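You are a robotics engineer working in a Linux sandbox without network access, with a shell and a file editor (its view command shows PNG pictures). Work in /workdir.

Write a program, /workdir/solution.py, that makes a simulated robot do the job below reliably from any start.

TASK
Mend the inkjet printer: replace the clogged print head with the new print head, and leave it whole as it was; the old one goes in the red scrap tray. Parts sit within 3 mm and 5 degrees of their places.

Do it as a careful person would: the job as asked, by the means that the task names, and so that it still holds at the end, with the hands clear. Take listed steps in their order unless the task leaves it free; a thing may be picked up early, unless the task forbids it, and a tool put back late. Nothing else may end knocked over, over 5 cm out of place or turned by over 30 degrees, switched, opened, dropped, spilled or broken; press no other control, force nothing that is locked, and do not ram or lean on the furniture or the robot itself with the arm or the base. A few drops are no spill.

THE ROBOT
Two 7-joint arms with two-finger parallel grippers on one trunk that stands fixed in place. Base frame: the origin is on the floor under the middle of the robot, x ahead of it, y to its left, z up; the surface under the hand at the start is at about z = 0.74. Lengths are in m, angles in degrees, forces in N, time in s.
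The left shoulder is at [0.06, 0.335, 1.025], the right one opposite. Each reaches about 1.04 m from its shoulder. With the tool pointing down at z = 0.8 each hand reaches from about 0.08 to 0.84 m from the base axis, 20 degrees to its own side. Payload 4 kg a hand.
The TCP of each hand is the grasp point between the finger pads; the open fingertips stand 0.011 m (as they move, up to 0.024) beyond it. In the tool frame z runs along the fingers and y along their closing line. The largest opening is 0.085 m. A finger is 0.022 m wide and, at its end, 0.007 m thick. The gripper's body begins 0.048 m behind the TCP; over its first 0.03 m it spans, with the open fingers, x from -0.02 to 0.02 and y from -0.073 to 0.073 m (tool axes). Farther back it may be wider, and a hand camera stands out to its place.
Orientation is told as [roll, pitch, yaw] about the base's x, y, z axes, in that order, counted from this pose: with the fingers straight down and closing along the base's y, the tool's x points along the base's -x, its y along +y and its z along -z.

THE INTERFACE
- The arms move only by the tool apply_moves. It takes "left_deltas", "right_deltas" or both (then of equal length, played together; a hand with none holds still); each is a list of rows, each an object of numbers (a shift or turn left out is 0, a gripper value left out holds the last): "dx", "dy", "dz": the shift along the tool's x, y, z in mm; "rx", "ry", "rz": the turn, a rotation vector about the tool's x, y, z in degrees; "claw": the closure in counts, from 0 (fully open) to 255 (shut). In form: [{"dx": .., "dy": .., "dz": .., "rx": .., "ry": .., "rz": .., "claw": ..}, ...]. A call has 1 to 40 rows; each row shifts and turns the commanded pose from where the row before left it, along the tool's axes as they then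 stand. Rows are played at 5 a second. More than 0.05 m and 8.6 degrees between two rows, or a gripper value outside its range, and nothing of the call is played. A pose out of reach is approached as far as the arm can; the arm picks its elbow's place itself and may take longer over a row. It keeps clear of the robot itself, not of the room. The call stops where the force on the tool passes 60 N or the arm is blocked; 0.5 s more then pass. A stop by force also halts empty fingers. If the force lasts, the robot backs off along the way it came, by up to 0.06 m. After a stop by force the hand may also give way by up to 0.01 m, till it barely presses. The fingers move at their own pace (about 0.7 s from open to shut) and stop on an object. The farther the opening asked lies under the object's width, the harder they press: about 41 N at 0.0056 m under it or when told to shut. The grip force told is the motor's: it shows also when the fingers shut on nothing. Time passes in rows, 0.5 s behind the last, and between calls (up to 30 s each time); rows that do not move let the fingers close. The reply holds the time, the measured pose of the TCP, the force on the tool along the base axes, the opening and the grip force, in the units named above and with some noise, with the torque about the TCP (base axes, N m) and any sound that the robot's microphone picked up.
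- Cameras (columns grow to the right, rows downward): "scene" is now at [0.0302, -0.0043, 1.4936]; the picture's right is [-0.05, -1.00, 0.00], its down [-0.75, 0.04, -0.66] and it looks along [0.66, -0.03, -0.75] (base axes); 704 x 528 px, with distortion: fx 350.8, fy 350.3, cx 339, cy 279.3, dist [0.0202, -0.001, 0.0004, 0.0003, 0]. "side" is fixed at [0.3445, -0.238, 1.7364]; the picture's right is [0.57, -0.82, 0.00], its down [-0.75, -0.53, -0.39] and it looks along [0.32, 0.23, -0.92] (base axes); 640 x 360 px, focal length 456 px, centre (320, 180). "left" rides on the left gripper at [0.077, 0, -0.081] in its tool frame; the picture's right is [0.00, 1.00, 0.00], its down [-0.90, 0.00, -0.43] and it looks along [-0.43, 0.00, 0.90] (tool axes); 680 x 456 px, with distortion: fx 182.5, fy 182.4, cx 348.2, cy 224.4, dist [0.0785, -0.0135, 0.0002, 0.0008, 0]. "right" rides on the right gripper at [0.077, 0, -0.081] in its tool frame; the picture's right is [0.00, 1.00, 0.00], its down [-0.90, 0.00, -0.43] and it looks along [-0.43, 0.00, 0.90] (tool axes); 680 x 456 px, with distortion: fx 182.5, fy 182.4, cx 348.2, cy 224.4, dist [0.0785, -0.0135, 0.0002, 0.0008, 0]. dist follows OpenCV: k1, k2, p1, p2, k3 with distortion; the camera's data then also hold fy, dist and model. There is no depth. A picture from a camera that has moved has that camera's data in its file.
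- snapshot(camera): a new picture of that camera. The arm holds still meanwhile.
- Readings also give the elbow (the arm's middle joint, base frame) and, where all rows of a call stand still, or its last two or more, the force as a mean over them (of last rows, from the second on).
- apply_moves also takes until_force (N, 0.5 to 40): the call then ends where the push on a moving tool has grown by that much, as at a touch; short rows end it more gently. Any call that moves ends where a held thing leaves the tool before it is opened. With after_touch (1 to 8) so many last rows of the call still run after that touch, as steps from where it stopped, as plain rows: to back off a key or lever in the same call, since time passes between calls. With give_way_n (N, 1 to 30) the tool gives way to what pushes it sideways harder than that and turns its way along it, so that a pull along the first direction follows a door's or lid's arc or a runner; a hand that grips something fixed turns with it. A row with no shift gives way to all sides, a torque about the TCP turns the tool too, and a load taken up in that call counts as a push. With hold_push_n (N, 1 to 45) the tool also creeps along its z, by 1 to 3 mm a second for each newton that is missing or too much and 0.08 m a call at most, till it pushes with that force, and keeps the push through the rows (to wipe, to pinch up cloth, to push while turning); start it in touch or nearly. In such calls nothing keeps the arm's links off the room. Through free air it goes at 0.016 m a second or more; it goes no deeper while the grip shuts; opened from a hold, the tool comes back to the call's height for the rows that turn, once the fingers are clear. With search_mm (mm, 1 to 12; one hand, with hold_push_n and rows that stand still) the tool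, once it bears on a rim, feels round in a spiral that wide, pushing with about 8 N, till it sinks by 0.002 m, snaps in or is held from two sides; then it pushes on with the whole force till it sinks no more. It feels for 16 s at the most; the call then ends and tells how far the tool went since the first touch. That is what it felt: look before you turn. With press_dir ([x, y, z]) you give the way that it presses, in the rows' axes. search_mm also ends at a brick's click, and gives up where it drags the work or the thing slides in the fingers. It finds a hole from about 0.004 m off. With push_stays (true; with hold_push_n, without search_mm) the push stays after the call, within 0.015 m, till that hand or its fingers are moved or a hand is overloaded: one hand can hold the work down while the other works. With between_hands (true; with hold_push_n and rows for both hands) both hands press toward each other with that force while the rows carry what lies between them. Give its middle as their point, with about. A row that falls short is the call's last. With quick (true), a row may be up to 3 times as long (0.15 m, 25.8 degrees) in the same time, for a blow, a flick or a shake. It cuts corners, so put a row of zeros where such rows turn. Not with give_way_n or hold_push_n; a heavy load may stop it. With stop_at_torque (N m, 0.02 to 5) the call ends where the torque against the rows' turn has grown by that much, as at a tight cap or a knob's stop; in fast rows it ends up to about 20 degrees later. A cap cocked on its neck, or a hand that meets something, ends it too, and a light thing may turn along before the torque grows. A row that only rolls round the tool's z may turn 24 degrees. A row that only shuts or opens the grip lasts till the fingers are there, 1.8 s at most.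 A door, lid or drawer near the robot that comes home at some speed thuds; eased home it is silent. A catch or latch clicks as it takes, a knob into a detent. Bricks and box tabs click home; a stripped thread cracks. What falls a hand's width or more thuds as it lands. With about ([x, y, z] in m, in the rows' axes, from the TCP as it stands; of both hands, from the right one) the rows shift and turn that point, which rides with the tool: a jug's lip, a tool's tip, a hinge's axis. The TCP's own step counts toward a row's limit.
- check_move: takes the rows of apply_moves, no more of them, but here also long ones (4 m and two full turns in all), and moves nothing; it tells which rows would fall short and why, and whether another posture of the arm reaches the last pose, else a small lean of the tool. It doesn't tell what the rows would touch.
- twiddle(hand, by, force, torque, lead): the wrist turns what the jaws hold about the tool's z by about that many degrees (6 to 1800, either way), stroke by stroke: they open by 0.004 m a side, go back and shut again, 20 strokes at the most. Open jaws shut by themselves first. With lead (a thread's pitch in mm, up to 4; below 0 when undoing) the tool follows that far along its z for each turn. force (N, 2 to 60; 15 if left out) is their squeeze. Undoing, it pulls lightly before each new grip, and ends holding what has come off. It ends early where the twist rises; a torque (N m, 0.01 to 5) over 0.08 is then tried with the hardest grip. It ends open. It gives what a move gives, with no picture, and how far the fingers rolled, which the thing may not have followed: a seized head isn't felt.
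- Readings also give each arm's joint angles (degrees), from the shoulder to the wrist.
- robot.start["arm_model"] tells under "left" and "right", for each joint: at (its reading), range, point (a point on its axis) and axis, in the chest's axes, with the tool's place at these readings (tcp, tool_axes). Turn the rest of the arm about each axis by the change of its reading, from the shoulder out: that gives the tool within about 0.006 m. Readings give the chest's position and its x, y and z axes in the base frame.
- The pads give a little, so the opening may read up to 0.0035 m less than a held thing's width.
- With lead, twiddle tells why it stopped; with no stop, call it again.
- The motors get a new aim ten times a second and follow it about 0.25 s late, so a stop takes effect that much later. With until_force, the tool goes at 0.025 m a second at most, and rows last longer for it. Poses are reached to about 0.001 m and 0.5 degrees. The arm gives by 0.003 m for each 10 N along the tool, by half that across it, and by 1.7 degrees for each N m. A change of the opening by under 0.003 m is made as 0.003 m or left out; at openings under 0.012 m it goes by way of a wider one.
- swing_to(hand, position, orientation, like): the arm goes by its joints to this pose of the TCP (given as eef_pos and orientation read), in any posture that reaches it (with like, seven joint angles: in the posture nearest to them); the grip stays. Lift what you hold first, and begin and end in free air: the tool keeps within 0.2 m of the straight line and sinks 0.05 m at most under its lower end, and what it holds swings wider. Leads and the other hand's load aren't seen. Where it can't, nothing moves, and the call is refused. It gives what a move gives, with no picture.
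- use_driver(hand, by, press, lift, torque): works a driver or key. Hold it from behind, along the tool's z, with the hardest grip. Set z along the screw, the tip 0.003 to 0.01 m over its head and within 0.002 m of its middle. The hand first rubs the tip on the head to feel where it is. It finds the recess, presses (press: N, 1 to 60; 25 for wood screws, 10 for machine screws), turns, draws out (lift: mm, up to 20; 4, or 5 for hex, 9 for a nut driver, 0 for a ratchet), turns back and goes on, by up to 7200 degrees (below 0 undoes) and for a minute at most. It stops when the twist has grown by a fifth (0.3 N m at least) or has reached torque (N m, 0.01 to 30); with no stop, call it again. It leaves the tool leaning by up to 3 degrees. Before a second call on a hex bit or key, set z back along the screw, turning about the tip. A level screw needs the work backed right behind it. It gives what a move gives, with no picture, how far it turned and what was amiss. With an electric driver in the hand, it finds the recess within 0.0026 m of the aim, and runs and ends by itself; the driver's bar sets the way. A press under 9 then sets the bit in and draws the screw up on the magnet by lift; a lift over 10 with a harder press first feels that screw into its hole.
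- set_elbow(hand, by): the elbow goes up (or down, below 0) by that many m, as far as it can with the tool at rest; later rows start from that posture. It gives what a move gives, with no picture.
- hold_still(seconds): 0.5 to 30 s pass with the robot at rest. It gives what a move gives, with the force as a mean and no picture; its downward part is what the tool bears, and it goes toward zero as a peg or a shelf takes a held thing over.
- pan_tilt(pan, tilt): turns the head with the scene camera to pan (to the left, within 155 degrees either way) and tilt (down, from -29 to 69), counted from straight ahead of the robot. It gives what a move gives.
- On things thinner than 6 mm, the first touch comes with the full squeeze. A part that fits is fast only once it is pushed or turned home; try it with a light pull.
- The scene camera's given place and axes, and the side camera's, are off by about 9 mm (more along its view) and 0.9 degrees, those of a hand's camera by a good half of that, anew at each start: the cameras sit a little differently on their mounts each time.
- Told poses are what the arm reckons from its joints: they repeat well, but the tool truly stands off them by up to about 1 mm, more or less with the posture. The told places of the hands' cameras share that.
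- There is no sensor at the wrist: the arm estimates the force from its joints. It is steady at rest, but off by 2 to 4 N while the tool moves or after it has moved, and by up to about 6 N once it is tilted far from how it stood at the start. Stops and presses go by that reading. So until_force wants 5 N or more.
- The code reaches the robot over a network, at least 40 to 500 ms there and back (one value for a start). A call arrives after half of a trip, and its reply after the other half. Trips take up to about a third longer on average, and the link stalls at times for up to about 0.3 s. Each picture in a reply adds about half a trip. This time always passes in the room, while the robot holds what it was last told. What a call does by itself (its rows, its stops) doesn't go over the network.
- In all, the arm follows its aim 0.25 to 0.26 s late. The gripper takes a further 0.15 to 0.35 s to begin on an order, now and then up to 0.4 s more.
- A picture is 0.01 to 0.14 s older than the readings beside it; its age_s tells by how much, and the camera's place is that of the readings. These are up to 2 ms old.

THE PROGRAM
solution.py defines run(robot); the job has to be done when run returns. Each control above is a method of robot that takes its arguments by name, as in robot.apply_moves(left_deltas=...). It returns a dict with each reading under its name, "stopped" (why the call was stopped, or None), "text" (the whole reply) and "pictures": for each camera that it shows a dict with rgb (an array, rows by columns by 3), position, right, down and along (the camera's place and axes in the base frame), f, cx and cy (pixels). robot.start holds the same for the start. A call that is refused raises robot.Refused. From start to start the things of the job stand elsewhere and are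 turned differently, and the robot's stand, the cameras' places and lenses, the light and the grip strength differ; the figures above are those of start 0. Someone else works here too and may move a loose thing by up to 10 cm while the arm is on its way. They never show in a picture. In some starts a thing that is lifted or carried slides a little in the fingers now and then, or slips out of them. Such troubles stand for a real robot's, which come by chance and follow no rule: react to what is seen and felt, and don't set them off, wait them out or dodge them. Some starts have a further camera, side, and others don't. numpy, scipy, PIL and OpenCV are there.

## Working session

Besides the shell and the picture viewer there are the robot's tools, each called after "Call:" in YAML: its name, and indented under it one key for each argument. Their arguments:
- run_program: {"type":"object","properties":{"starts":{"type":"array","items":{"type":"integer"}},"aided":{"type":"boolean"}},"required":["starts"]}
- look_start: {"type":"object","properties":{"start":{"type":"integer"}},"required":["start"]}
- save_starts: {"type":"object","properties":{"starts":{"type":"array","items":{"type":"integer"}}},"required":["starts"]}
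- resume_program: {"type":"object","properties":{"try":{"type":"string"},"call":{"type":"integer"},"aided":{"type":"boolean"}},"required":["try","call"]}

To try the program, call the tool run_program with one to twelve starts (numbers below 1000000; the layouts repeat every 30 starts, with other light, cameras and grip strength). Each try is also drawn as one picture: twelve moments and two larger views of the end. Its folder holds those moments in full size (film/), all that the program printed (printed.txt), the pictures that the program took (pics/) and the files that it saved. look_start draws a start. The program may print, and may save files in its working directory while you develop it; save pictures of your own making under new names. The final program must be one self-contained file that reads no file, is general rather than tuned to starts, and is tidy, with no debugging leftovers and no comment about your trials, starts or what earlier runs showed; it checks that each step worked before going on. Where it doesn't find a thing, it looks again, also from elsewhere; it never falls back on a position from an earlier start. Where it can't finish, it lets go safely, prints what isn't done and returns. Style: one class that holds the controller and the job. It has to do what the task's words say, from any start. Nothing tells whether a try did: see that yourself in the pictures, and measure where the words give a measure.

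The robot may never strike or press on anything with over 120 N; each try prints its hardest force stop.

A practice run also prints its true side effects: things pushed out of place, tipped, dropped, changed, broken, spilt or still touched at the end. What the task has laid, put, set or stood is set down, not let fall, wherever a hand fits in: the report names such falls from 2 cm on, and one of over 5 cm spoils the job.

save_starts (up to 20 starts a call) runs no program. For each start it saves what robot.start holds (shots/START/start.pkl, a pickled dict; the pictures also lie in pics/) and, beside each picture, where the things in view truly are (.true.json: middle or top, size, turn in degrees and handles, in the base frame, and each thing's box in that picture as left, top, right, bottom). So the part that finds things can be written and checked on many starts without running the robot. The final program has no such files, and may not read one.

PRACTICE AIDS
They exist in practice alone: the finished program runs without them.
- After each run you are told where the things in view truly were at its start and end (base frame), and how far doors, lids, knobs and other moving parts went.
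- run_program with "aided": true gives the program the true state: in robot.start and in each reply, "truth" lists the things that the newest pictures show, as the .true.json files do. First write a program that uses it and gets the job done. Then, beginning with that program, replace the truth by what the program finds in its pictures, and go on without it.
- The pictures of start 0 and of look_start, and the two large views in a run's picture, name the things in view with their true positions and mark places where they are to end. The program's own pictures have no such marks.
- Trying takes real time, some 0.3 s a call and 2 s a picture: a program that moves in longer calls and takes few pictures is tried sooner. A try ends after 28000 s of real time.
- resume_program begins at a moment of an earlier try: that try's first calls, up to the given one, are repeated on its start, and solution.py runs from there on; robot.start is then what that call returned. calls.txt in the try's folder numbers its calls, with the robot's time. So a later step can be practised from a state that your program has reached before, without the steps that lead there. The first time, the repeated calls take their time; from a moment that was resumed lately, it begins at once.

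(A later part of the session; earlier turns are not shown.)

Call:
run_program:
  starts: [2,3,18,27,15,1,9,10,11,12,13,14]
  aided: true

```text
start 2: the program ran to its end; ended at 587 s after 268 calls; force stops 0; side effects: none; picture: runs/014_start2/film.png
truly, at the start (base frame, m): new print head middle [0.73, 0.071, 0.765], turned -154.0 degrees; black ink cartridge middle [0.621, -0.224, 0.85], turned -90.0 degrees; colour ink cartridge middle [0.621, -0.251, 0.85], turned -90.0 degrees; clogged print head middle [0.616, -0.24, 0.835], turned -90.0 degrees; scrap tray top [0.57, 0.055, 0.744], turned -90.0 degrees; inkjet printer middle [0.64, -0.24, 0.802], turned -90.0 degrees; key cap middle [0.523, -0.662, 0.746], turned -116.0 degrees; red scrap tray middle [0.57, 0.055, 0.755], turned -90.0 degrees; key cap middle [0.582, -0.662, 0.746], turned -125.0 degrees; key cap middle [0.632, -0.662, 0.746], turned -59.0 degrees; key cap middle [0.527, -0.713, 0.746], turned -79.0 degrees; key cap middle [0.578, -0.715, 0.746], turned -107.0 degrees; key cap middle [0.632, -0.717, 0.746], turned -59.0 degrees
truly, at the end (base frame, m): new print head middle [0.612, -0.24, 0.835], turned -89.0 degrees; black ink cartridge middle [0.617, -0.224, 0.85], turned -89.0 degrees; colour ink cartridge middle [0.617, -0.252, 0.85], turned -89.0 degrees; clogged print head middle [0.568, 0.054, 0.769], turned 16.0 degrees; scrap tray top [0.57, 0.055, 0.744], turned -90.0 degrees; key cap middle [0.523, -0.662, 0.746], turned -116.0 degrees; key cap middle [0.527, -0.713, 0.746], turned -79.0 degrees; key cap middle [0.582, -0.662, 0.746], turned -125.0 degrees; key cap middle [0.578, -0.715, 0.746], turned -107.0 degrees; key cap middle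 [0.632, -0.662, 0.746], turned -59.0 degrees
0, 0.0]
  confirmed colour cartridge: p[578.7, -262.1, 849.7] yaw 1.3 tilt 0.1 ERR [0.7, -0.1, -0.3] dyaw 0.3 (true tilt 0)
SLIDE to p[616.3, -240.3, 740.0] yaw 0.6 tilt 0.0
      #247 apply r 1 t 542.0 [0.5774, -0.2625, 0.9438] [-0.1, 0.4, 91.2] F [-0.5, 0.2, 1.4] w 0.0451 j [-2, 35, -16, 79, 10, 68, -104]   
      #249 apply r 11 t 545.5 [0.4827, -0.2797, 0.8889] [0.1, 0.0, 91.2] F [-1.2, -0.1, 0.1] w 0.0451 j [-5, 28, -17, 104, 10, 50, -105]   
      #250 apply r 12 t 548.7 [0.4818, -0.2796, 0.8312] [0.1, 0.0, 91.7] F [-0.9, 0.4, 0.3] w 0.0451 j [-4, 33, -16, 108, 13, 41, -107] {'until_force': 7}  
      #251 apply r 1 t 550.8 [0.4821, -0.2796, 0.8312] [0.1, -0.1, 91.0] F [0.1, 0.8, 0.2] w 0.02 j [-4, 33, -16, 108, 13, 41, -108]   
      #252 apply r 9 t 553.4 [0.5175, -0.2701, 0.8303] [0.6, 0.3, 90.8] F [-8.4, -2.9, -4.9] w 0.02 j [-2, 37, -15, 100, 13, 46, -108]   
      #253 apply r 3 t 554.8 [0.5214, -0.2691, 0.8305] [0.8, 0.2, 90.8] F [-15.5, -4.0, -0.7] w 0.02 j [-2, 38, -15, 99, 12, 46, -108]   
      #254 apply r 4 t 556.4 [0.5213, -0.2691, 0.8305] [0.4, 0.1, 90.8] F [0.0, 0.5, 3.7] w 0.02 j [-2, 37, -14, 99, 12, 46, -108]   
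      #255 apply r 1 t 558.0 [0.5211, -0.2691, 0.8296] [-0.1, -0.4, 91.3] F [-1.3, 0.4, 1.0] w 0.0448 j [-3, 37, -15, 100, 12, 44, -107]   
      #256 apply r 7 t 560.2 [0.5208, -0.2688, 0.8899] [-0.1, -0.4, 91.3] F [-0.6, -0.3, -0.1] w 0.0448 j [-4, 32, -17, 96, 10, 54, -105]   
      #257 apply r 1 t 561.8 [0.5208, -0.2688, 0.8898] [-0.1, -0.4, 91.3] F [-0.6, -0.3, 0.0] w 0.0848 j [-4, 32, -17, 96, 10, 54, -105]   
      #259 apply r 8 t 565.0 [0.6124, -0.2405, 0.9394] [0.0, 0.0, 84.6] F [-0.1, 0.9, 0.9] w 0.0848 j [1, 40, -15, 70, 10, 71, -112]   
    look 040_right
      #262 apply r 18 t 570.3 [0.6122, -0.2405, 0.9396] [0.3, 0.2, -170.3] F [-0.6, 0.9, 0.8] w 0.0848 j [-10, 44, -40, 70, 28, 75, -19]   
    look 041_right
      #265 apply r 18 t 575.6 [0.612, -0.2407, 0.9395] [0.1, 0.0, -65.1] F [0.0, 0.8, 0.1] w 0.0848 j [-18, 52, -62, 69, 45, 82, 76]   
    look 042_right
    fit share 0.81 mount p[-0.0, -0.0, 0.2] r[-0.0, -0.0, -0.0]
  measured printer: p[612.3, -240.5, 739.7] yaw 1.3 tilt 0.1 ERR [0.3, -0.1, -0.3] dyaw 0.3 (true tilt 0) mount p[5.2, -3.3, 0.7] r[0.5, 0.6, -0.0]
      #268 apply r 23 t 587.3 [0.3199, -0.519, 1.0214] [0.0, -0.1, 144.8] F [-0.8, 0.1, 0.7] w 0.0848 j [-71, 6, -38, 106, 4, 69, -4]   
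The new head and both cartridges are seated, and the old head lies in the tray.
real time 727 s, cpu 76 s

start 3: the program ran to its end; ended at 805 s after 278 calls; force stops 0; side effects: none; picture: runs/014_start3/film.png
truly, at the start (base frame, m): new print head middle [0.756, 0.075, 0.765], turned -109.0 degrees; black ink cartridge middle [0.621, -0.174, 0.85], turned -90.0 degrees; colour ink cartridge middle [0.621, -0.201, 0.85], turned -90.0 degrees; clogged print head middle [0.616, -0.19, 0.835], turned -90.0 degrees; scrap tray top [0.57, 0.105, 0.744], turned -90.0 degrees; red scrap tray middle [0.57, 0.105, 0.755], turned -90.0 degrees; inkjet printer middle [0.64, -0.19, 0.802], turned -90.0 degrees; key cap middle [0.523, -0.611, 0.746], turned -116.0 degrees; key cap middle [0.582, -0.612, 0.746], turned -125.0 degrees; key cap middle [0.633, -0.612, 0.746], turned -59.0 degrees; key cap middle [0.527, -0.663, 0.746], turned -79.0 degrees; key cap middle [0.578, -0.665, 0.746], turned -107.0 degrees; key cap middle [0.632, -0.666, 0.746], turned -59.0 degrees
truly, at the end (base frame, m): new print head middle [0.756, 0.075, 0.765], turned -109.0 degrees; black ink cartridge middle [0.621, -0.174, 0.85], turned -91.0 degrees; colour ink cartridge middle [0.385, -0.224, 0.755], turned -38.0 degrees; clogged print head middle [0.616, -0.191, 0.835], turned -91.0 degrees; scrap tray top [0.57, 0.105, 0.744], turned -90.0 degrees; key cap middle [0.523, -0.611, 0.746], turned -116.0 degrees; key cap middle [0.527, -0.663, 0.746], turned -79.0 degrees; key cap middle [0.582, -0.612, 0.746], turned -125.0 degrees; key cap middle [0.578, -0.665, 0.746], turned -107.0 degrees; key cap middle [0.633, -0.612, 0.746], turned -59.0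 degrees; key cap middle [0.632, -0.666, 0.746], turned -59.0 degrees
ridge to the printer, colour cartridge to the printer.
SLIDE to p[616.4, -190.1, 740.0] yaw 0.4 tilt 0.0
      #256 apply l 20 t 762.2 [0.321, 0.5211, 1.0212] [-0.2, 0.1, -145.0] F [-1.2, -0.4, -0.8] w 0.0847 j [5, 4, 45, 108, -3, 69, 5]   
      #257 apply r 1 t 763.5 [0.3201, -0.5205, 1.0194] [-0.2, 0.0, 145.1] F [0.5, -0.8, 1.9] w 0.0451 j [-79, 8, -47, 106, 6, 69, -5]   
      #259 apply r 15 t 767.4 [0.4684, -0.2595, 0.889] [0.1, 0.3, 91.2] F [0.7, -0.8, 1.5] w 0.0451 j [-13, 29, -32, 105, 20, 51, -117]   
      #260 apply r 12 t 770.4 [0.4695, -0.2594, 0.8302] [0.1, -0.2, 91.3] F [1.8, -1.8, 3.1] w 0.0451 j [-10, 35, -28, 109, 23, 42, -120] {'until_force': 7}  
      #261 apply r 1 t 772.2 [0.4695, -0.2594, 0.8304] [0.0, -0.2, 91.0] F [-0.9, -0.8, 3.5] w 0.0199 j [-10, 35, -28, 109, 23, 42, -120]   
      #262 apply r 11 t 775.0 [0.5185, -0.2385, 0.8305] [0.7, 0.4, 90.1] F [-11.9, -6.0, -2.7] w 0.0199 j [-6, 40, -27, 98, 23, 49, -121]   
      #263 apply r 3 t 776.2 [0.5244, -0.2346, 0.8302] [0.7, 0.4, 89.7] F [-11.8, -2.4, -1.6] w 0.0199 j [-5, 40, -27, 97, 23, 49, -122]   
      #264 apply r 3 t 777.4 [0.5243, -0.2346, 0.8302] [0.4, 0.4, 89.7] F [-3.2, 1.7, 2.3] w 0.0199 j [-5, 40, -27, 97, 23, 49, -122]   
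      #265 apply r 1 t 779.0 [0.5245, -0.2346, 0.8303] [0.3, 0.3, 89.7] F [0.9, 0.9, 2.3] w 0.0448 j [-5, 40, -26, 97, 23, 49, -122]   
      #266 apply r 7 t 781.0 [0.5246, -0.2351, 0.8903] [-0.1, -0.1, 90.6] F [1.1, -1.0, 0.5] w 0.0448 j [-7, 35, -29, 94, 19, 56, -117]   
      #267 apply r 1 t 782.3 [0.5246, -0.235, 0.8902] [-0.1, -0.1, 90.7] F [1.0, -1.0, 0.5] w 0.0847 j [-7, 35, -29, 94, 19, 56, -117]   
      #269 apply r 8 t 785.0 [0.6149, -0.1883, 0.9388] [0.1, 0.2, 89.6] F [-0.2, -2.4, 1.1] w 0.0847 j [1, 44, -27, 66, 19, 74, -117]   
    look 066_right
      #272 apply r 18 t 789.6 [0.6148, -0.1876, 0.9407] [0.0, 0.1, -165.2] F [0.9, 0.2, 0.2] w 0.0847 j [-8, 50, -52, 66, 38, 80, -23]   
    look 067_right
      #275 apply r 18 t 794.2 [0.6158, -0.1892, 0.9392] [0.3, 0.1, -60.0] F [-0.3, 1.8, 1.1] w 0.0847 j [-14, 58, -72, 66, 54, 88, 73]   
    look 068_right
    fit share 0.79 mount p[-0.0, -0.1, -0.1] r[-0.0, -0.0, -0.0]
  measured printer: p[616.2, -190.9, 739.8] yaw -0.2 tilt 0.1 ERR [0.2, -0.3, -0.2] dyaw 0.8 (true tilt 0) mount p[-0.3, -1.4, 9.7] r[-0.3, -0.2, -0.1]
      #278 apply r 24 t 804.9 [0.3195, -0.5191, 1.0218] [0.2, 0.3, 144.9] F [2.0, 0.5, 1.4] w 0.0847 j [-91, 10, -62, 106, 9, 69, -9]   
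real time 1103 s, cpu 332 s

start 18: the program ran to its end; ended at 742 s after 316 calls; force stops 0; side effects: none; picture: runs/014_start18/film.png
truly, at the start (base frame, m): new print head middle [0.782, 0.251, 0.765], turned -100.0 degrees; black ink cartridge middle [0.671, -0.024, 0.85], turned -90.0 degrees; colour ink cartridge middle [0.671, -0.051, 0.85], turned -90.0 degrees; clogged print head middle [0.666, -0.04, 0.835], turned -90.0 degrees; scrap tray top [0.62, 0.255, 0.744], turned -90.0 degrees; red scrap tray middle [0.62, 0.255, 0.755], turned -90.0 degrees; inkjet printer middle [0.69, -0.04, 0.802], turned -90.0 degrees
truly, at the end (base frame, m): new print head middle [0.662, -0.048, 0.835], turned -93.0 degrees; black ink cartridge middle [0.668, -0.032, 0.85], turned -93.0 degrees; colour ink cartridge middle [0.667, -0.06, 0.85], turned -92.0 degrees; clogged print head middle [0.622, 0.255, 0.769], turned 149.0 degrees; scrap tray top [0.62, 0.255, 0.744], turned -90.0 degrees; key cap middle [0.577, -0.513, 0.746], turned -79.0 degrees; key cap middle [0.573, -0.461, 0.746], turned -116.0 degrees; key cap middle [0.628, -0.515, 0.746], turned -107.0 degrees; key cap middle [0.632, -0.462, 0.746], turned -125.0 degrees
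t p[-0.2, -0.2, 0.4] r[-0.1, 0.0, 0.0]
  measured printer: p[671.4, -53.4, 739.8] yaw -3.9 tilt 0.1 ERR [0.4, 1.0, -0.2] dyaw 0.1 (true tilt 0) mount p[0.2, 0.7, -3.5] r[-0.5, 0.6, 0.3]
      #295 apply r 1 t 688.0 [0.6513, -0.0461, 0.9382] [9.8, -2.7, -48.9] F [1.0, -0.1, -0.9] w 0.0452 j [4, 57, -60, 58, 51, 77, 80]   
      #297 apply r 34 t 696.5 [0.5867, 0.0579, 0.8894] [0.0, 0.2, 85.9] F [0.4, 0.4, 0.4] w 0.0452 j [31, 57, -15, 46, 13, 79, -136]   
      #298 apply r 12 t 699.8 [0.5865, 0.058, 0.8288] [0.0, 0.3, 85.9] F [0.5, -0.8, 0.6] w 0.0452 j [31, 60, -16, 51, 15, 71, -138] {'until_force': 7}  
      #299 apply r 1 t 702.0 [0.587, 0.0574, 0.83] [-0.1, -0.1, 86.0] F [1.6, 0.0, -0.1] w 0.02 j [30, 59, -16, 51, 15, 71, -137]   
      #300 apply r 5 t 703.9 [0.5846, 0.0572, 0.8299] [-0.6, 0.4, 87.4] F [12.0, -9.1, -1.0] w 0.0204 j [31, 59, -16, 52, 15, 70, -137]   
      #301 apply r 4 t 705.6 [0.5767, 0.062, 0.8299] [-0.6, 1.1, 87.7] F [14.9, -13.0, -0.8] w 0.02 j [32, 59, -16, 53, 15, 71, -138]   
      #302 apply r 4 t 707.4 [0.5766, 0.0619, 0.8299] [0.2, 0.4, 88.1] F [1.5, -1.9, 1.8] w 0.02 j [31, 59, -16, 52, 14, 71, -136]   
      #303 apply r 1 t 709.1 [0.5764, 0.0628, 0.8289] [0.2, -0.1, 90.1] F [0.6, 0.8, -0.3] w 0.0448 j [31, 59, -16, 53, 15, 70, -134]   
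      #304 apply r 7 t 711.5 [0.5764, 0.0623, 0.8892] [0.2, -0.1, 90.1] F [1.1, -0.8, -1.3] w 0.0448 j [31, 56, -16, 48, 13, 78, -133]   
      #305 apply r 1 t 713.5 [0.5763, 0.0624, 0.8891] [0.2, -0.1, 90.1] F [1.1, -0.9, -1.3] w 0.0848 j [31, 56, -16, 48, 13, 78, -133]   
      #307 apply r 9 t 717.1 [0.6452, -0.0566, 0.939] [-9.8, -2.5, 100.4] F [-0.1, -0.1, -0.2] w 0.0848 j [16, 45, -20, 62, 16, 65, -114]   
    look 047_right
      #310 apply r 18 t 723.0 [0.6458, -0.0561, 0.9373] [0.2, 10.0, -154.5] F [0.3, -0.1, -0.2] w 0.0848 j [7, 50, -42, 61, 35, 70, -19]   
    look 048_right
      #313 apply r 18 t 728.9 [0.6458, -0.0562, 0.9388] [9.6, -2.4, -49.6] F [0.6, -0.2, -1.1] w 0.0848 j [1, 57, -62, 61, 52, 77, 78]   
    look 049_right
    fit share 0.82 mount p[0.3, -0.2, -0.1] r[-0.0, -0.1, -0.1]
  measured printer: p[663.2, -47.8, 739.8] yaw -2.6 tilt 0.1 ERR [1.1, 0.9, -0.2] dyaw 0.4 (true tilt 0) mount p[0.5, 0.4, -3.6] r[-0.6, 0.5, 0.2]
      #316 apply r 26 t 741.5 [0.3189, -0.5198, 1.0208] [0.1, 0.3, 145.1] F [0.2, -0.9, -0.4] w 0.0848 j [-72, 6, -39, 107, 4, 68, -3]   
The new head and both cartridges are seated, and the old head lies in the tray.
real time 840 s, cpu 89 s

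start 27: the program ran to its end; ended at 625 s after 312 calls; force stops 0; side effects: none; picture: runs/014_start27/film.png
truly, at the start (base frame, m): new print head middle [0.724, 0.22, 0.765], turned -116.0 degrees; black ink cartridge middle [0.621, -0.024, 0.85], turned -90.0 degrees; colour ink cartridge middle [0.621, -0.051, 0.85], turned -90.0 degrees; clogged print head middle [0.616, -0.04, 0.835], turned -90.0 degrees; scrap tray top [0.57, 0.255, 0.744], turned -90.0 degrees; red scrap tray middle [0.57, 0.255, 0.755], turned -90.0 degrees; inkjet printer middle [0.64, -0.04, 0.802], turned -90.0 degrees; key cap middle [0.523, -0.461, 0.746], turned -116.0 degrees
truly, at the end (base frame, m): new print head middle [0.614, -0.046, 0.835], turned -91.0 degrees; black ink cartridge middle [0.619, -0.03, 0.85], turned -91.0 degrees; colour ink cartridge middle [0.619, -0.058, 0.85], turned -91.0 degrees; clogged print head middle [0.569, 0.256, 0.769], turned 150.0 degrees; scrap tray top [0.57, 0.255, 0.744], turned -90.0 degrees; key cap middle [0.527, -0.513, 0.746], turned -79.0 degrees; key cap middle [0.523, -0.461, 0.746], turned -116.0 degrees; key cap middle [0.578, -0.515, 0.746], turned -107.0 degrees; key cap middle [0.582, -0.462, 0.746], turned -125.0 degrees; key cap middle [0.632, -0.516, 0.746], turned -59.0 degrees; key cap middle [0.633, -0.462, 0.746], turned -59.0 degrees; mechanical keyboard middle [0.58, -0.75, 0.758], turned -90.0 degrees
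nt p[0.1, -0.1, 0.3] r[-0.0, 0.0, 0.0]
  measured printer: p[625.4, -51.4, 740.1] yaw -2.9 tilt 0.1 ERR [-0.6, -0.6, 0.1] dyaw 0.1 (true tilt 0) mount p[-2.4, -3.4, 5.6] r[-0.2, -0.1, 0.2]
      #291 apply r 1 t 579.0 [0.6063, -0.0442, 0.9385] [9.9, -2.9, -47.0] F [1.8, -0.7, -1.2] w 0.0449 j [0, 54, -63, 70, 52, 74, 74]   
      #293 apply r 34 t 586.8 [0.5392, 0.0587, 0.8905] [0.2, -0.3, 87.0] F [1.0, -0.1, -0.7] w 0.0449 j [32, 50, -15, 59, 12, 72, -139]   
      #294 apply r 13 t 590.0 [0.539, 0.0574, 0.8295] [0.0, 0.1, 87.0] F [1.6, -0.8, -1.1] w 0.0449 j [33, 54, -13, 63, 12, 64, -139] {'until_force': 7}  
      #295 apply r 1 t 591.6 [0.5403, 0.0573, 0.8294] [-0.2, 0.1, 87.0] F [5.5, 0.6, -0.4] w 0.02 j [33, 54, -13, 63, 12, 64, -139]   
      #296 apply r 6 t 593.4 [0.5312, 0.0563, 0.8296] [-0.5, 0.5, 88.6] F [12.7, -6.5, -1.4] w 0.02 j [34, 53, -13, 66, 13, 63, -139]   
      #297 apply r 4 t 594.9 [0.5257, 0.0591, 0.8298] [-0.6, 0.9, 88.8] F [15.4, -12.3, -0.8] w 0.02 j [34, 52, -13, 66, 13, 63, -139]   
      #298 apply r 4 t 596.2 [0.5256, 0.0591, 0.8299] [-0.1, 0.4, 89.1] F [4.5, 0.9, -0.8] w 0.02 j [34, 53, -13, 66, 12, 63, -138]   
      #299 apply r 1 t 598.3 [0.5256, 0.059, 0.8297] [-0.1, 0.4, 88.9] F [2.2, -0.7, -1.2] w 0.0449 j [34, 53, -13, 66, 12, 63, -139]   
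      #300 apply r 7 t 600.3 [0.5244, 0.059, 0.8899] [0.0, -0.1, 90.3] F [0.9, -1.6, -1.3] w 0.0449 j [34, 49, -14, 62, 11, 70, -136]   
      #301 apply r 1 t 601.7 [0.5244, 0.059, 0.8898] [0.0, -0.1, 90.3] F [0.7, -1.5, -1.0] w 0.0847 j [34, 49, -14, 62, 11, 70, -136]   
      #303 apply r 9 t 604.6 [0.6119, -0.0506, 0.9404] [0.1, 0.2, 102.1] F [1.6, -1.1, 0.4] w 0.0847 j [20, 49, -17, 53, 13, 80, -112]   
    look 047_right
      #306 apply r 18 t 609.4 [0.6121, -0.0507, 0.9411] [0.1, 0.2, -152.9] F [1.1, 0.3, -1.5] w 0.0847 j [13, 52, -38, 53, 29, 83, -15]   
    look 048_right
      #309 apply r 18 t 614.1 [0.612, -0.0503, 0.939] [0.0, 0.2, -47.4] F [1.6, -0.1, -1.2] w 0.0847 j [7, 58, -58, 52, 45, 88, 83]   
    look 049_right
    fit share 0.81 mount p[0.0, 0.0, -0.2] r[0.1, -0.0, -0.0]
  measured printer: p[613.6, -47.2, 740.1] yaw -1.2 tilt 0.1 ERR [-0.4, -0.6, 0.1] dyaw -0.2 (true tilt 0) mount p[-2.4, -3.4, 5.3] r[-0.2, -0.2, 0.2]
      #312 apply r 25 t 625.3 [0.3188, -0.519, 1.0223] [0.1, 0.1, 144.9] F [1.4, 0.1, -1.1] w 0.0847 j [-61, 5, -27, 107, 2, 69, -2]   
The new head and both cartridges are seated, and the old head lies in the tray.
real time 772 s, cpu 89 s

start 15: the program ran to its end; ended at 543 s after 277 calls; force stops 0; side effects: none; picture: runs/014_start15/film.png
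truly, at the start (base frame, m): new print head middle [0.693, 0.048, 0.765], turned -101.0 degrees; black ink cartridge middle [0.621, -0.174, 0.85], turned -90.0 degrees; colour ink cartridge middle [0.621, -0.201, 0.85], turned -90.0 degrees; clogged print head middle [0.616, -0.19, 0.835], turned -90.0 degrees; scrap tray top [0.57, 0.105, 0.744], turned -90.0 degrees; inkjet printer middle [0.64, -0.19, 0.802], turned -90.0 degrees; red scrap tray middle [0.57, 0.105, 0.755], turned -90.0 degrees
truly, at the end (base frame, m): new print head middle [0.616, -0.194, 0.835], turned -93.0 degrees; black ink cartridge middle [0.622, -0.178, 0.85], turned -93.0 degrees; colour ink cartridge middle [0.621, -0.206, 0.85], turned -93.0 degrees; clogged print head middle [0.568, 0.106, 0.769], turned -1.0 degrees; scrap tray top [0.57, 0.105, 0.744], turned -90.0 degrees; key cap middle [0.523, -0.611, 0.746], turned -116.0 degrees; key cap middle [0.527, -0.663, 0.746], turned -79.0 degrees; key cap middle [0.582, -0.612, 0.746], turned -125.0 degrees; key cap middle [0.578, -0.665, 0.746], turned -107.0 degrees; key cap middle [0.633, -0.612, 0.746], turned -59.0 degrees; key cap middle [0.632, -0.666, 0.746], turned -59.0 degrees
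.0, 0.0] r[0.0, 0.0, 0.0]
  confirmed colour cartridge: p[563.5, -221.8, 849.9] yaw -2.2 tilt 0.1 ERR [-0.5, 1.2, -0.1] dyaw -0.2 (true tilt 0)
SLIDE to p[616.1, -188.4, 740.0] yaw -1.0 tilt 0.0
      #256 apply r 1 t 501.3 [0.564, -0.2214, 0.9429] [-0.1, 0.1, 88.1] F [-2.0, -1.0, -1.4] w 0.0448 j [8, 33, -7, 81, 4, 66, -107]   
      #258 apply r 11 t 504.4 [0.4647, -0.2578, 0.8903] [0.3, 0.1, 87.7] F [-2.5, -0.5, 2.8] w 0.0448 j [4, 25, -8, 106, 4, 49, -107]   
      #259 apply r 13 t 507.6 [0.4649, -0.2577, 0.8293] [0.0, 0.1, 87.7] F [-0.9, -0.5, 0.7] w 0.0448 j [6, 31, -6, 111, 5, 38, -107] {'until_force': 7}  
      #260 apply r 1 t 509.5 [0.4668, -0.2578, 0.8294] [-0.3, 0.1, 88.4] F [3.8, 0.5, 0.8] w 0.0199 j [6, 31, -6, 110, 6, 38, -107]   
      #261 apply r 11 t 512.3 [0.5137, -0.2409, 0.8294] [0.8, 0.4, 87.9] F [-14.6, -3.5, -1.9] w 0.0199 j [8, 36, -5, 100, 5, 45, -108]   
      #262 apply r 4 t 513.7 [0.5237, -0.2381, 0.8294] [0.7, 0.4, 87.8] F [-15.2, -6.6, -3.4] w 0.0199 j [8, 37, -5, 98, 5, 46, -108]   
      #263 apply r 4 t 515.1 [0.5235, -0.2381, 0.8293] [0.3, 0.4, 87.9] F [0.1, 1.8, 1.1] w 0.0199 j [7, 37, -7, 98, 6, 46, -109]   
      #264 apply r 1 t 516.3 [0.5225, -0.2382, 0.8299] [0.2, -0.1, 88.4] F [-1.5, -0.3, 0.5] w 0.0448 j [6, 37, -7, 98, 6, 45, -108]   
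      #265 apply r 7 t 518.3 [0.5221, -0.2387, 0.8899] [0.2, -0.1, 88.4] F [-0.6, 1.7, 0.7] w 0.0448 j [6, 32, -7, 95, 4, 54, -107]   
      #266 apply r 1 t 519.7 [0.5221, -0.2387, 0.8898] [0.2, -0.1, 88.4] F [-0.7, 1.7, 0.5] w 0.0847 j [6, 32, -7, 95, 4, 54, -107]   
      #268 apply r 8 t 522.4 [0.6178, -0.1909, 0.94] [-0.1, -0.2, 89.4] F [-1.7, -1.6, 1.1] w 0.0847 j [11, 41, -6, 67, 4, 72, -107]   
    look 040_right
      #271 apply r 18 t 527.0 [0.6177, -0.1906, 0.9402] [0.4, 0.0, -165.2] F [-1.6, -2.4, 0.6] w 0.0847 j [-1, 45, -32, 66, 23, 76, -14]   
    look 041_right
      #274 apply r 18 t 531.7 [0.6175, -0.1909, 0.9405] [-0.2, 0.2, -60.7] F [-2.5, 0.1, 1.3] w 0.0847 j [-9, 51, -54, 65, 39, 82, 81]   
    look 042_right
    fit share 0.80 mount p[0.1, -0.3, 0.1] r[-0.0, -0.1, -0.0]
  measured printer: p[616.0, -193.1, 740.0] yaw -3.3 tilt 0.1 ERR [0.0, 1.0, -0.0] dyaw -1.3 (true tilt 0) mount p[-2.8, 0.1, 7.7] r[0.3, -0.4, 0.2]
      #277 apply r 24 t 543.0 [0.32, -0.5201, 1.0184] [-0.2, -0.1, 145.2] F [-0.7, -0.2, 2.0] w 0.0847 j [-59, 5, -25, 107, 2, 68, -1]   
The new head and both cartridges are seated, and the old head lies in the tray.
real time 715 s, cpu 78 s

start 1: the program ran to its end; ended at 609 s after 296 calls; force stops 0; side effects: none; picture: runs/014_start1/film.png
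truly, at the start (base frame, m): new print head middle [0.696, 0.09, 0.765], turned -49.0 degrees; black ink cartridge middle [0.621, -0.174, 0.85], turned -90.0 degrees; colour ink cartridge middle [0.621, -0.201, 0.85], turned -90.0 degrees; clogged print head middle [0.616, -0.19, 0.835], turned -90.0 degrees; scrap tray top [0.57, 0.105, 0.744], turned -90.0 degrees; red scrap tray middle [0.57, 0.105, 0.755], turned -90.0 degrees; inkjet printer middle [0.64, -0.19, 0.802], turned -90.0 degrees
truly, at the end (base frame, m): new print head middle [0.617, -0.189, 0.835], turned -90.0 degrees; black ink cartridge middle [0.622, -0.173, 0.85], turned -90.0 degrees; colour ink cartridge middle [0.622, -0.2, 0.85], turned -90.0 degrees; clogged print head middle [0.568, 0.104, 0.769], turned 15.0 degrees; scrap tray top [0.57, 0.105, 0.744], turned -90.0 degrees; key cap middle [0.523, -0.611, 0.746], turned -116.0 degrees; key cap middle [0.527, -0.663, 0.746], turned -79.0 degrees; key cap middle [0.582, -0.612, 0.746], turned -125.0 degrees; key cap middle [0.578, -0.665, 0.746], turned -107.0 degrees; key cap middle [0.633, -0.612, 0.746], turned -59.0 degrees; key cap middle [0.632, -0.666, 0.746], turned -59.0 degrees
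.0, 0.0] r[0.0, 0.0, 0.0]
  confirmed colour cartridge: p[569.6, -222.2, 849.8] yaw 1.2 tilt 0.1 ERR [-0.4, -1.2, -0.2] dyaw 0.2 (true tilt 0)
SLIDE to p[616.0, -190.7, 740.0] yaw 0.4 tilt 0.0
      #275 apply r 1 t 566.7 [0.5692, -0.2221, 0.9465] [-0.1, 1.1, 90.9] F [0.8, -2.9, 0.3] w 0.0452 j [12, 33, -2, 79, 2, 68, -103]   
      #277 apply r 11 t 569.9 [0.4728, -0.2568, 0.8894] [-0.1, 0.0, 90.9] F [0.3, -2.8, 1.0] w 0.0452 j [9, 26, -1, 105, 1, 49, -100]   
      #278 apply r 12 t 573.0 [0.4733, -0.2565, 0.8299] [-0.1, 0.0, 91.4] F [-1.4, -3.2, -0.3] w 0.0452 j [8, 32, -3, 109, 2, 39, -101] {'until_force': 7}  
      #279 apply r 1 t 574.5 [0.4738, -0.2565, 0.8298] [-0.2, 0.0, 91.0] F [1.6, -2.2, 0.2] w 0.02 j [8, 32, -2, 109, 2, 39, -101]   
      #280 apply r 10 t 577.1 [0.5132, -0.2394, 0.8294] [1.0, 0.3, 90.3] F [-14.8, -9.5, -0.5] w 0.02 j [10, 36, -2, 100, 2, 45, -102]   
      #281 apply r 4 t 578.6 [0.5264, -0.2333, 0.8293] [0.9, 0.5, 90.2] F [-8.1, -5.7, -3.1] w 0.02 j [11, 38, -1, 97, 2, 47, -103]   
      #282 apply r 4 t 580.0 [0.5263, -0.2334, 0.8293] [0.5, 0.4, 90.3] F [4.1, -2.5, -0.8] w 0.02 j [11, 37, -1, 97, 2, 46, -103]   
      #283 apply r 1 t 581.4 [0.5252, -0.2326, 0.8294] [0.0, -0.1, 90.8] F [1.6, -0.6, -0.1] w 0.0449 j [10, 37, -2, 98, 1, 45, -102]   
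      #284 apply r 7 t 583.4 [0.5252, -0.2325, 0.8898] [0.0, -0.1, 90.8] F [0.8, -1.1, -1.1] w 0.0449 j [11, 32, -2, 94, 1, 54, -102]   
      #285 apply r 1 t 584.9 [0.5252, -0.2325, 0.8897] [0.0, -0.1, 90.8] F [0.7, -1.1, -1.1] w 0.0848 j [11, 32, -2, 94, 1, 54, -102]   
      #287 apply r 8 t 587.8 [0.6178, -0.1879, 0.9389] [0.1, -0.1, 90.2] F [-0.2, -1.5, 2.1] w 0.0848 j [13, 41, -2, 66, 1, 73, -105]   
    look 045_right
      #290 apply r 18 t 592.7 [0.6179, -0.1878, 0.941] [-0.1, 0.0, -165.3] F [2.3, -1.9, -0.3] w 0.0848 j [2, 44, -26, 66, 18, 75, -12]   
    look 046_right
      #293 apply r 18 t 597.6 [0.618, -0.188, 0.9389] [0.2, -0.1, -60.4] F [-1.2, -1.1, 0.6] w 0.0848 j [-8, 49, -49, 66, 36, 79, 83]   
    look 047_right
    fit share 0.78 mount p[-0.3, -0.2, 0.1] r[-0.0, 0.1, 0.0]
  measured printer: p[617.5, -190.0, 739.8] yaw 0.4 tilt 0.1 ERR [0.5, -1.0, -0.2] dyaw 0.4 (true tilt 0) mount p[-0.7, -3.1, 6.8] r[0.1, -0.3, -0.1]
      #296 apply r 24 t 608.7 [0.3208, -0.5201, 1.023] [-0.1, 0.0, 145.1] F [1.1, -2.8, -0.3] w 0.0848 j [-52, 5, -16, 106, 1, 69, 0]   
The new head and both cartridges are seated, and the old head lies in the tray.
real time 774 s, cpu 96 s

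start 9: the program ran to its end; ended at 719 s after 302 calls; force stops 0; side effects: none; picture: runs/014_start9/film.png
truly, at the start (base frame, m): new print head middle [0.727, 0.091, 0.765], turned 149.0 degrees; black ink cartridge middle [0.621, -0.174, 0.85], turned -90.0 degrees; colour ink cartridge middle [0.621, -0.201, 0.85], turned -90.0 degrees; clogged print head middle [0.616, -0.19, 0.835], turned -90.0 degrees; scrap tray top [0.57, 0.105, 0.744], turned -90.0 degrees; red scrap tray middle [0.57, 0.105, 0.755], turned -90.0 degrees; inkjet printer middle [0.64, -0.19, 0.802], turned -90.0 degrees
truly, at the end (base frame, m): new print head middle [0.617, -0.192, 0.835], turned -90.0 degrees; black ink cartridge middle [0.622, -0.175, 0.85], turned -90.0 degrees; colour ink cartridge middle [0.622, -0.203, 0.85], turned -90.0 degrees; clogged print head middle [0.569, 0.105, 0.769], turned 15.0 degrees; scrap tray top [0.57, 0.105, 0.744], turned -90.0 degrees; key cap middle [0.523, -0.611, 0.746], turned -116.0 degrees; key cap middle [0.527, -0.663, 0.746], turned -79.0 degrees; key cap middle [0.582, -0.612, 0.746], turned -125.0 degrees; key cap middle [0.578, -0.665, 0.746], turned -107.0 degrees; key cap middle [0.633, -0.612, 0.746], turned -59.0 degrees; key cap middle [0.632, -0.666, 0.746], turned -59.0 degrees
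, 0.0]
  confirmed colour cartridge: p[566.9, -220.9, 849.9] yaw 1.3 tilt 0.1 ERR [0.9, 1.1, -0.1] dyaw 1.3 (true tilt 0)
SLIDE to p[616.3, -188.5, 740.0] yaw 0.6 tilt 0.0
      #281 apply r 1 t 671.4 [0.5664, -0.2217, 0.9433] [0.1, 1.2, 91.2] F [-0.4, -0.6, -0.4] w 0.0452 j [2, 35, -18, 80, 12, 68, -110]   
      #283 apply r 11 t 675.1 [0.471, -0.2545, 0.8892] [0.0, -0.2, 91.6] F [-0.5, -1.2, -0.1] w 0.0452 j [-4, 27, -20, 105, 11, 50, -109]   
      #284 apply r 12 t 678.4 [0.4712, -0.2545, 0.8294] [0.0, -0.2, 91.2] F [-0.9, 0.8, 0.1] w 0.0452 j [-2, 33, -18, 109, 14, 40, -113] {'until_force': 7}  
      #285 apply r 1 t 680.5 [0.4703, -0.2545, 0.8296] [0.0, -0.2, 91.1] F [-1.3, 0.7, 1.4] w 0.02 j [-2, 33, -18, 109, 14, 40, -113]   
      #286 apply r 11 t 683.6 [0.5181, -0.2342, 0.8296] [0.6, 0.4, 90.1] F [-12.9, -1.4, -7.6] w 0.02 j [2, 38, -16, 98, 14, 46, -114]   
      #287 apply r 3 t 685.1 [0.526, -0.2337, 0.8299] [0.7, 0.6, 90.4] F [-11.1, -4.3, -7.9] w 0.02 j [1, 39, -17, 96, 15, 48, -114]   
      #288 apply r 3 t 686.6 [0.5258, -0.2337, 0.8297] [0.3, 0.4, 90.4] F [-5.1, -1.9, 0.1] w 0.02 j [1, 39, -17, 97, 15, 47, -114]   
      #289 apply r 1 t 688.3 [0.5267, -0.2341, 0.8298] [-0.3, -0.2, 90.4] F [-1.2, -1.3, 1.0] w 0.0447 j [0, 38, -17, 98, 15, 46, -114]   
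      #290 apply r 7 t 690.6 [0.5265, -0.2338, 0.8897] [-0.3, -0.1, 90.4] F [-0.4, -0.9, 0.4] w 0.0447 j [0, 33, -18, 94, 12, 55, -112]   
      #291 apply r 1 t 692.3 [0.5264, -0.2338, 0.8896] [-0.3, -0.1, 90.4] F [-0.3, -0.9, 0.4] w 0.0848 j [0, 33, -18, 94, 12, 55, -112]   
      #293 apply r 8 t 695.5 [0.6167, -0.1882, 0.9398] [0.1, 0.3, 89.9] F [0.6, -0.2, 0.2] w 0.0848 j [6, 42, -18, 66, 12, 74, -113]   
    look 047_right
      #296 apply r 18 t 701.3 [0.6171, -0.1893, 0.9395] [-0.3, 0.0, -165.2] F [-0.5, -1.6, 0.1] w 0.0848 j [-5, 47, -42, 66, 30, 78, -19]   
    look 048_right
      #299 apply r 18 t 707.1 [0.6173, -0.189, 0.9397] [0.0, -0.3, -60.4] F [0.6, -1.1, -1.0] w 0.0848 j [-11, 54, -63, 65, 47, 85, 76]   
    look 049_right
    fit share 0.83 mount p[-0.1, -0.0, -0.1] r[-0.0, 0.0, 0.0]
  measured printer: p[617.3, -190.2, 739.9] yaw 0.5 tilt 0.1 ERR [0.3, 1.8, -0.1] dyaw 0.5 (true tilt 0) mount p[-0.1, -3.3, -7.3] r[-0.2, 0.3, 0.2]
      #302 apply r 24 t 718.9 [0.3203, -0.52, 1.0193] [-0.1, 0.0, 144.9] F [-2.1, 0.8, 0.1] w 0.0848 j [-73, 7, -40, 106, 4, 69, -4]   
The new head and both cartridges are seated, and the old head lies in the tray.
real time 862 s, cpu 111 s

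start 10: the program ran to its end; ended at 571 s after 282 calls; force stops 0; side effects: none; picture: runs/014_start10/film.png
truly, at the start (base frame, m): new print head middle [0.774, 0.086, 0.765], turned -125.0 degrees; black ink cartridge middle [0.671, -0.224, 0.85], turned -90.0 degrees; colour ink cartridge middle [0.671, -0.251, 0.85], turned -90.0 degrees; clogged print head middle [0.666, -0.24, 0.835], turned -90.0 degrees; scrap tray top [0.62, 0.055, 0.744], turned -90.0 degrees; red scrap tray middle [0.62, 0.055, 0.755], turned -90.0 degrees; inkjet printer middle [0.69, -0.24, 0.802], turned -90.0 degrees
truly, at the end (base frame, m): new print head middle [0.665, -0.24, 0.835], turned -90.0 degrees; black ink cartridge middle [0.67, -0.224, 0.85], turned -90.0 degrees; colour ink cartridge middle [0.67, -0.251, 0.85], turned -90.0 degrees; clogged print head middle [0.619, 0.056, 0.769], turned -14.0 degrees; scrap tray top [0.62, 0.055, 0.744], turned -90.0 degrees; key cap middle [0.573, -0.661, 0.746], turned -116.0 degrees; key cap middle [0.577, -0.713, 0.746], turned -79.0 degrees; key cap middle [0.632, -0.662, 0.746], turned -125.0 degrees
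ge
    fit share 0.91 mount p[0.0, 0.0, 0.0] r[0.0, 0.0, 0.0]
  confirmed colour cartridge: p[579.0, -273.6, 849.5] yaw 0.6 tilt 0.1 ERR [1.0, -0.6, -0.5] dyaw -0.4 (true tilt 0)
SLIDE to p[666.8, -240.3, 740.0] yaw 0.0 tilt 0.0
      #261 apply r 1 t 528.4 [0.5787, -0.2726, 0.9431] [0.1, -0.6, 90.6] F [0.9, 0.1, -0.2] w 0.0447 j [4, 34, -3, 79, 1, 67, -96]   
      #263 apply r 11 t 531.4 [0.4817, -0.2907, 0.8888] [0.2, -0.1, 90.6] F [0.5, 0.3, 0.8] w 0.0447 j [4, 26, -2, 104, 1, 50, -96]   
      #264 apply r 12 t 534.4 [0.4833, -0.2901, 0.8288] [-0.2, 0.0, 90.6] F [0.1, 0.2, 1.5] w 0.0447 j [3, 32, -3, 108, 2, 39, -97] {'until_force': 7}  
      #265 apply r 1 t 536.2 [0.4832, -0.2908, 0.8291] [-0.2, 0.0, 90.4] F [0.5, 0.3, 0.9] w 0.02 j [3, 32, -3, 108, 2, 39, -97]   
      #266 apply r 15 t 539.8 [0.5656, -0.2688, 0.8295] [0.7, 0.7, 89.8] F [-11.5, -2.8, -6.1] w 0.02 j [7, 41, -1, 90, 2, 50, -98]   
      #267 apply r 3 t 541.0 [0.5746, -0.2674, 0.83] [0.8, 0.6, 89.8] F [-11.2, -2.1, -6.5] w 0.02 j [7, 42, -1, 88, 1, 52, -98]   
      #268 apply r 4 t 543.1 [0.5744, -0.2673, 0.8293] [0.0, 0.5, 89.7] F [1.7, 1.4, -0.8] w 0.02 j [6, 41, -2, 89, 2, 50, -99]   
      #269 apply r 1 t 545.2 [0.5743, -0.2672, 0.8303] [-0.2, 0.2, 90.0] F [1.4, 0.8, 0.2] w 0.0447 j [6, 41, -2, 89, 2, 50, -99]   
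      #270 apply r 7 t 547.2 [0.5733, -0.2671, 0.8906] [-0.2, 0.2, 90.0] F [1.3, 0.8, -0.9] w 0.0447 j [6, 36, -2, 85, 2, 58, -98]   
      #271 apply r 1 t 548.7 [0.5733, -0.2671, 0.8905] [-0.2, 0.2, 90.0] F [1.3, 0.8, -0.9] w 0.0847 j [6, 36, -2, 85, 2, 58, -98]   
      #273 apply r 8 t 551.4 [0.6663, -0.2394, 0.9389] [0.0, 0.2, 84.1] F [-0.3, -0.2, -1.1] w 0.0847 j [9, 47, 1, 55, 0, 78, -104]   
    look 045_right
      #276 apply r 18 t 555.9 [0.667, -0.2392, 0.939] [-0.1, 0.2, -171.3] F [-0.2, 0.0, -0.5] w 0.0847 j [-1, 48, -22, 55, 17, 79, -9]   
    look 046_right
      #279 apply r 18 t 560.5 [0.6653, -0.24, 0.939] [-0.2, 0.2, -65.9] F [1.4, 0.5, 0.1] w 0.0847 j [-8, 53, -45, 54, 35, 84, 87]   
    look 047_right
    fit share 0.80 mount p[0.1, -0.1, 0.2] r[-0.0, -0.0, -0.0]
  measured printer: p[665.5, -240.5, 739.5] yaw -0.3 tilt 0.1 ERR [0.5, -0.5, -0.5] dyaw -0.3 (true tilt 0) mount p[0.6, -0.3, 2.8] r[0.9, 0.3, 0.1]
      #282 apply r 23 t 571.1 [0.32, -0.5204, 1.0196] [-0.1, -0.1, 145.3] F [1.4, 0.5, -0.7] w 0.0847 j [-50, 5, -15, 107, 1, 69, 0]   
The new head and both cartridges are seated, and the old head lies in the tray.
real time 763 s, cpu 98 s

start 11: the program ran to its end; ended at 685 s after 324 calls; force stops 0; side effects: none; picture: runs/014_start11/film.png
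truly, at the start (base frame, m): new print head middle [0.716, 0.195, 0.765], turned -43.0 degrees; black ink cartridge middle [0.621, -0.074, 0.85], turned -90.0 degrees; colour ink cartridge middle [0.621, -0.101, 0.85], turned -90.0 degrees; clogged print head middle [0.616, -0.09, 0.835], turned -90.0 degrees; scrap tray top [0.57, 0.205, 0.744], turned -90.0 degrees; inkjet printer middle [0.64, -0.09, 0.802], turned -90.0 degrees; red scrap tray middle [0.57, 0.205, 0.755], turned -90.0 degrees
truly, at the end (base frame, m): new print head middle [0.614, -0.099, 0.835], turned -93.0 degrees; black ink cartridge middle [0.62, -0.083, 0.85], turned -92.0 degrees; colour ink cartridge middle [0.618, -0.11, 0.85], turned -93.0 degrees; clogged print head middle [0.572, 0.205, 0.769], turned 135.0 degrees; scrap tray top [0.57, 0.205, 0.744], turned -90.0 degrees; key cap middle [0.523, -0.512, 0.746], turned -116.0 degrees; key cap middle [0.527, -0.563, 0.746], turned -79.0 degrees; key cap middle [0.578, -0.565, 0.746], turned -107.0 degrees; key cap middle [0.582, -0.512, 0.746], turned -125.0 degrees; key cap middle [0.632, -0.512, 0.746], turned -59.0 degrees; key cap middle [0.632, -0.567, 0.746], turned -59.0 degrees
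6_right
    fit share 0.80 mount p[-0.2, -0.1, 0.2] r[-0.0, 0.0, -0.0]
  measured printer: p[620.2, -99.1, 740.0] yaw -4.1 tilt 0.1 ERR [0.1, 0.2, -0.0] dyaw -0.1 (true tilt 0) mount p[1.9, -5.0, 0.4] r[-0.0, -0.4, -0.2]
      #303 apply r 1 t 636.3 [0.6151, -0.0889, 0.9394] [0.2, 0.0, -51.3] F [-0.1, 1.5, 2.0] w 0.0448 j [3, 55, -54, 57, 42, 85, 82]   
      #305 apply r 32 t 643.9 [0.5358, 0.012, 0.8901] [-0.1, -0.2, 85.7] F [1.3, 1.5, 1.5] w 0.0448 j [33, 45, -4, 68, 3, 67, -132]   
      #306 apply r 13 t 647.3 [0.536, 0.0123, 0.8296] [-0.1, 0.3, 86.3] F [-0.3, 2.2, 0.7] w 0.0448 j [33, 49, -5, 72, 4, 59, -132] {'until_force': 7}  
      #307 apply r 1 t 648.7 [0.5364, 0.0124, 0.83] [-0.1, 0.1, 86.0] F [-0.3, 2.1, 0.1] w 0.02 j [33, 49, -5, 72, 4, 59, -132]   
      #308 apply r 5 t 650.5 [0.5308, 0.0106, 0.8302] [-0.3, 0.2, 87.9] F [10.8, 1.9, 0.7] w 0.0204 j [33, 48, -5, 74, 5, 58, -131]   
      #309 apply r 3 t 651.8 [0.5275, 0.0102, 0.8299] [-0.5, 0.5, 87.9] F [13.5, -4.4, 0.1] w 0.02 j [34, 48, -5, 74, 5, 58, -132]   
      #310 apply r 4 t 653.4 [0.5273, 0.0099, 0.8299] [-0.1, -0.1, 88.2] F [4.0, 3.2, 4.5] w 0.0204 j [33, 48, -5, 74, 4, 58, -131]   
      #311 apply r 1 t 655.0 [0.5268, 0.01, 0.8291] [0.0, 0.0, 90.0] F [1.1, 1.6, 1.5] w 0.0448 j [33, 48, -6, 74, 5, 58, -129]   
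      #312 apply r 7 t 657.2 [0.5264, 0.0096, 0.8896] [0.0, 0.0, 90.0] F [0.3, 2.2, -0.5] w 0.0448 j [33, 44, -5, 70, 4, 66, -129]   
      #313 apply r 1 t 658.7 [0.5264, 0.0095, 0.8894] [0.0, 0.0, 90.0] F [0.3, 2.1, -0.5] w 0.0848 j [33, 44, -5, 70, 4, 66, -129]   
      #315 apply r 9 t 662.0 [0.6118, -0.1009, 0.9401] [-0.2, -0.1, 97.9] F [-0.1, 1.2, 0.7] w 0.0848 j [19, 44, -8, 60, 6, 76, -108]   
    look 047_right
      #318 apply r 18 t 667.2 [0.6119, -0.1007, 0.9399] [-0.1, -0.2, -157.1] F [0.9, -0.1, -0.2] w 0.0848 j [9, 48, -31, 59, 22, 79, -13]   
    look 048_right
      #321 apply r 18 t 672.5 [0.6119, -0.1017, 0.9398] [-0.1, -0.1, -52.0] F [0.4, 1.9, 1.6] w 0.0848 j [2, 54, -53, 59, 40, 84, 83]   
    look 049_right
    fit share 0.78 mount p[0.1, 0.1, -0.0] r[0.0, 0.0, 0.0]
  measured printer: p[614.4, -99.3, 740.0] yaw -2.6 tilt 0.1 ERR [0.3, -0.6, -0.0] dyaw 0.4 (true tilt 0) mount p[2.0, -4.9, 0.4] r[-0.0, -0.4, -0.2]
      #324 apply r 25 t 684.4 [0.3183, -0.5189, 1.02] [-0.1, 0.0, 145.0] F [1.2, 2.1, 1.6] w 0.0848 j [-55, 4, -19, 107, 2, 69, 0]   
The new head and both cartridges are seated, and the old head lies in the tray.
real time 831 s, cpu 88 s

start 12: the program ran to its end; ended at 587 s after 287 calls; force stops 0; side effects: none; picture: runs/014_start12/film.png
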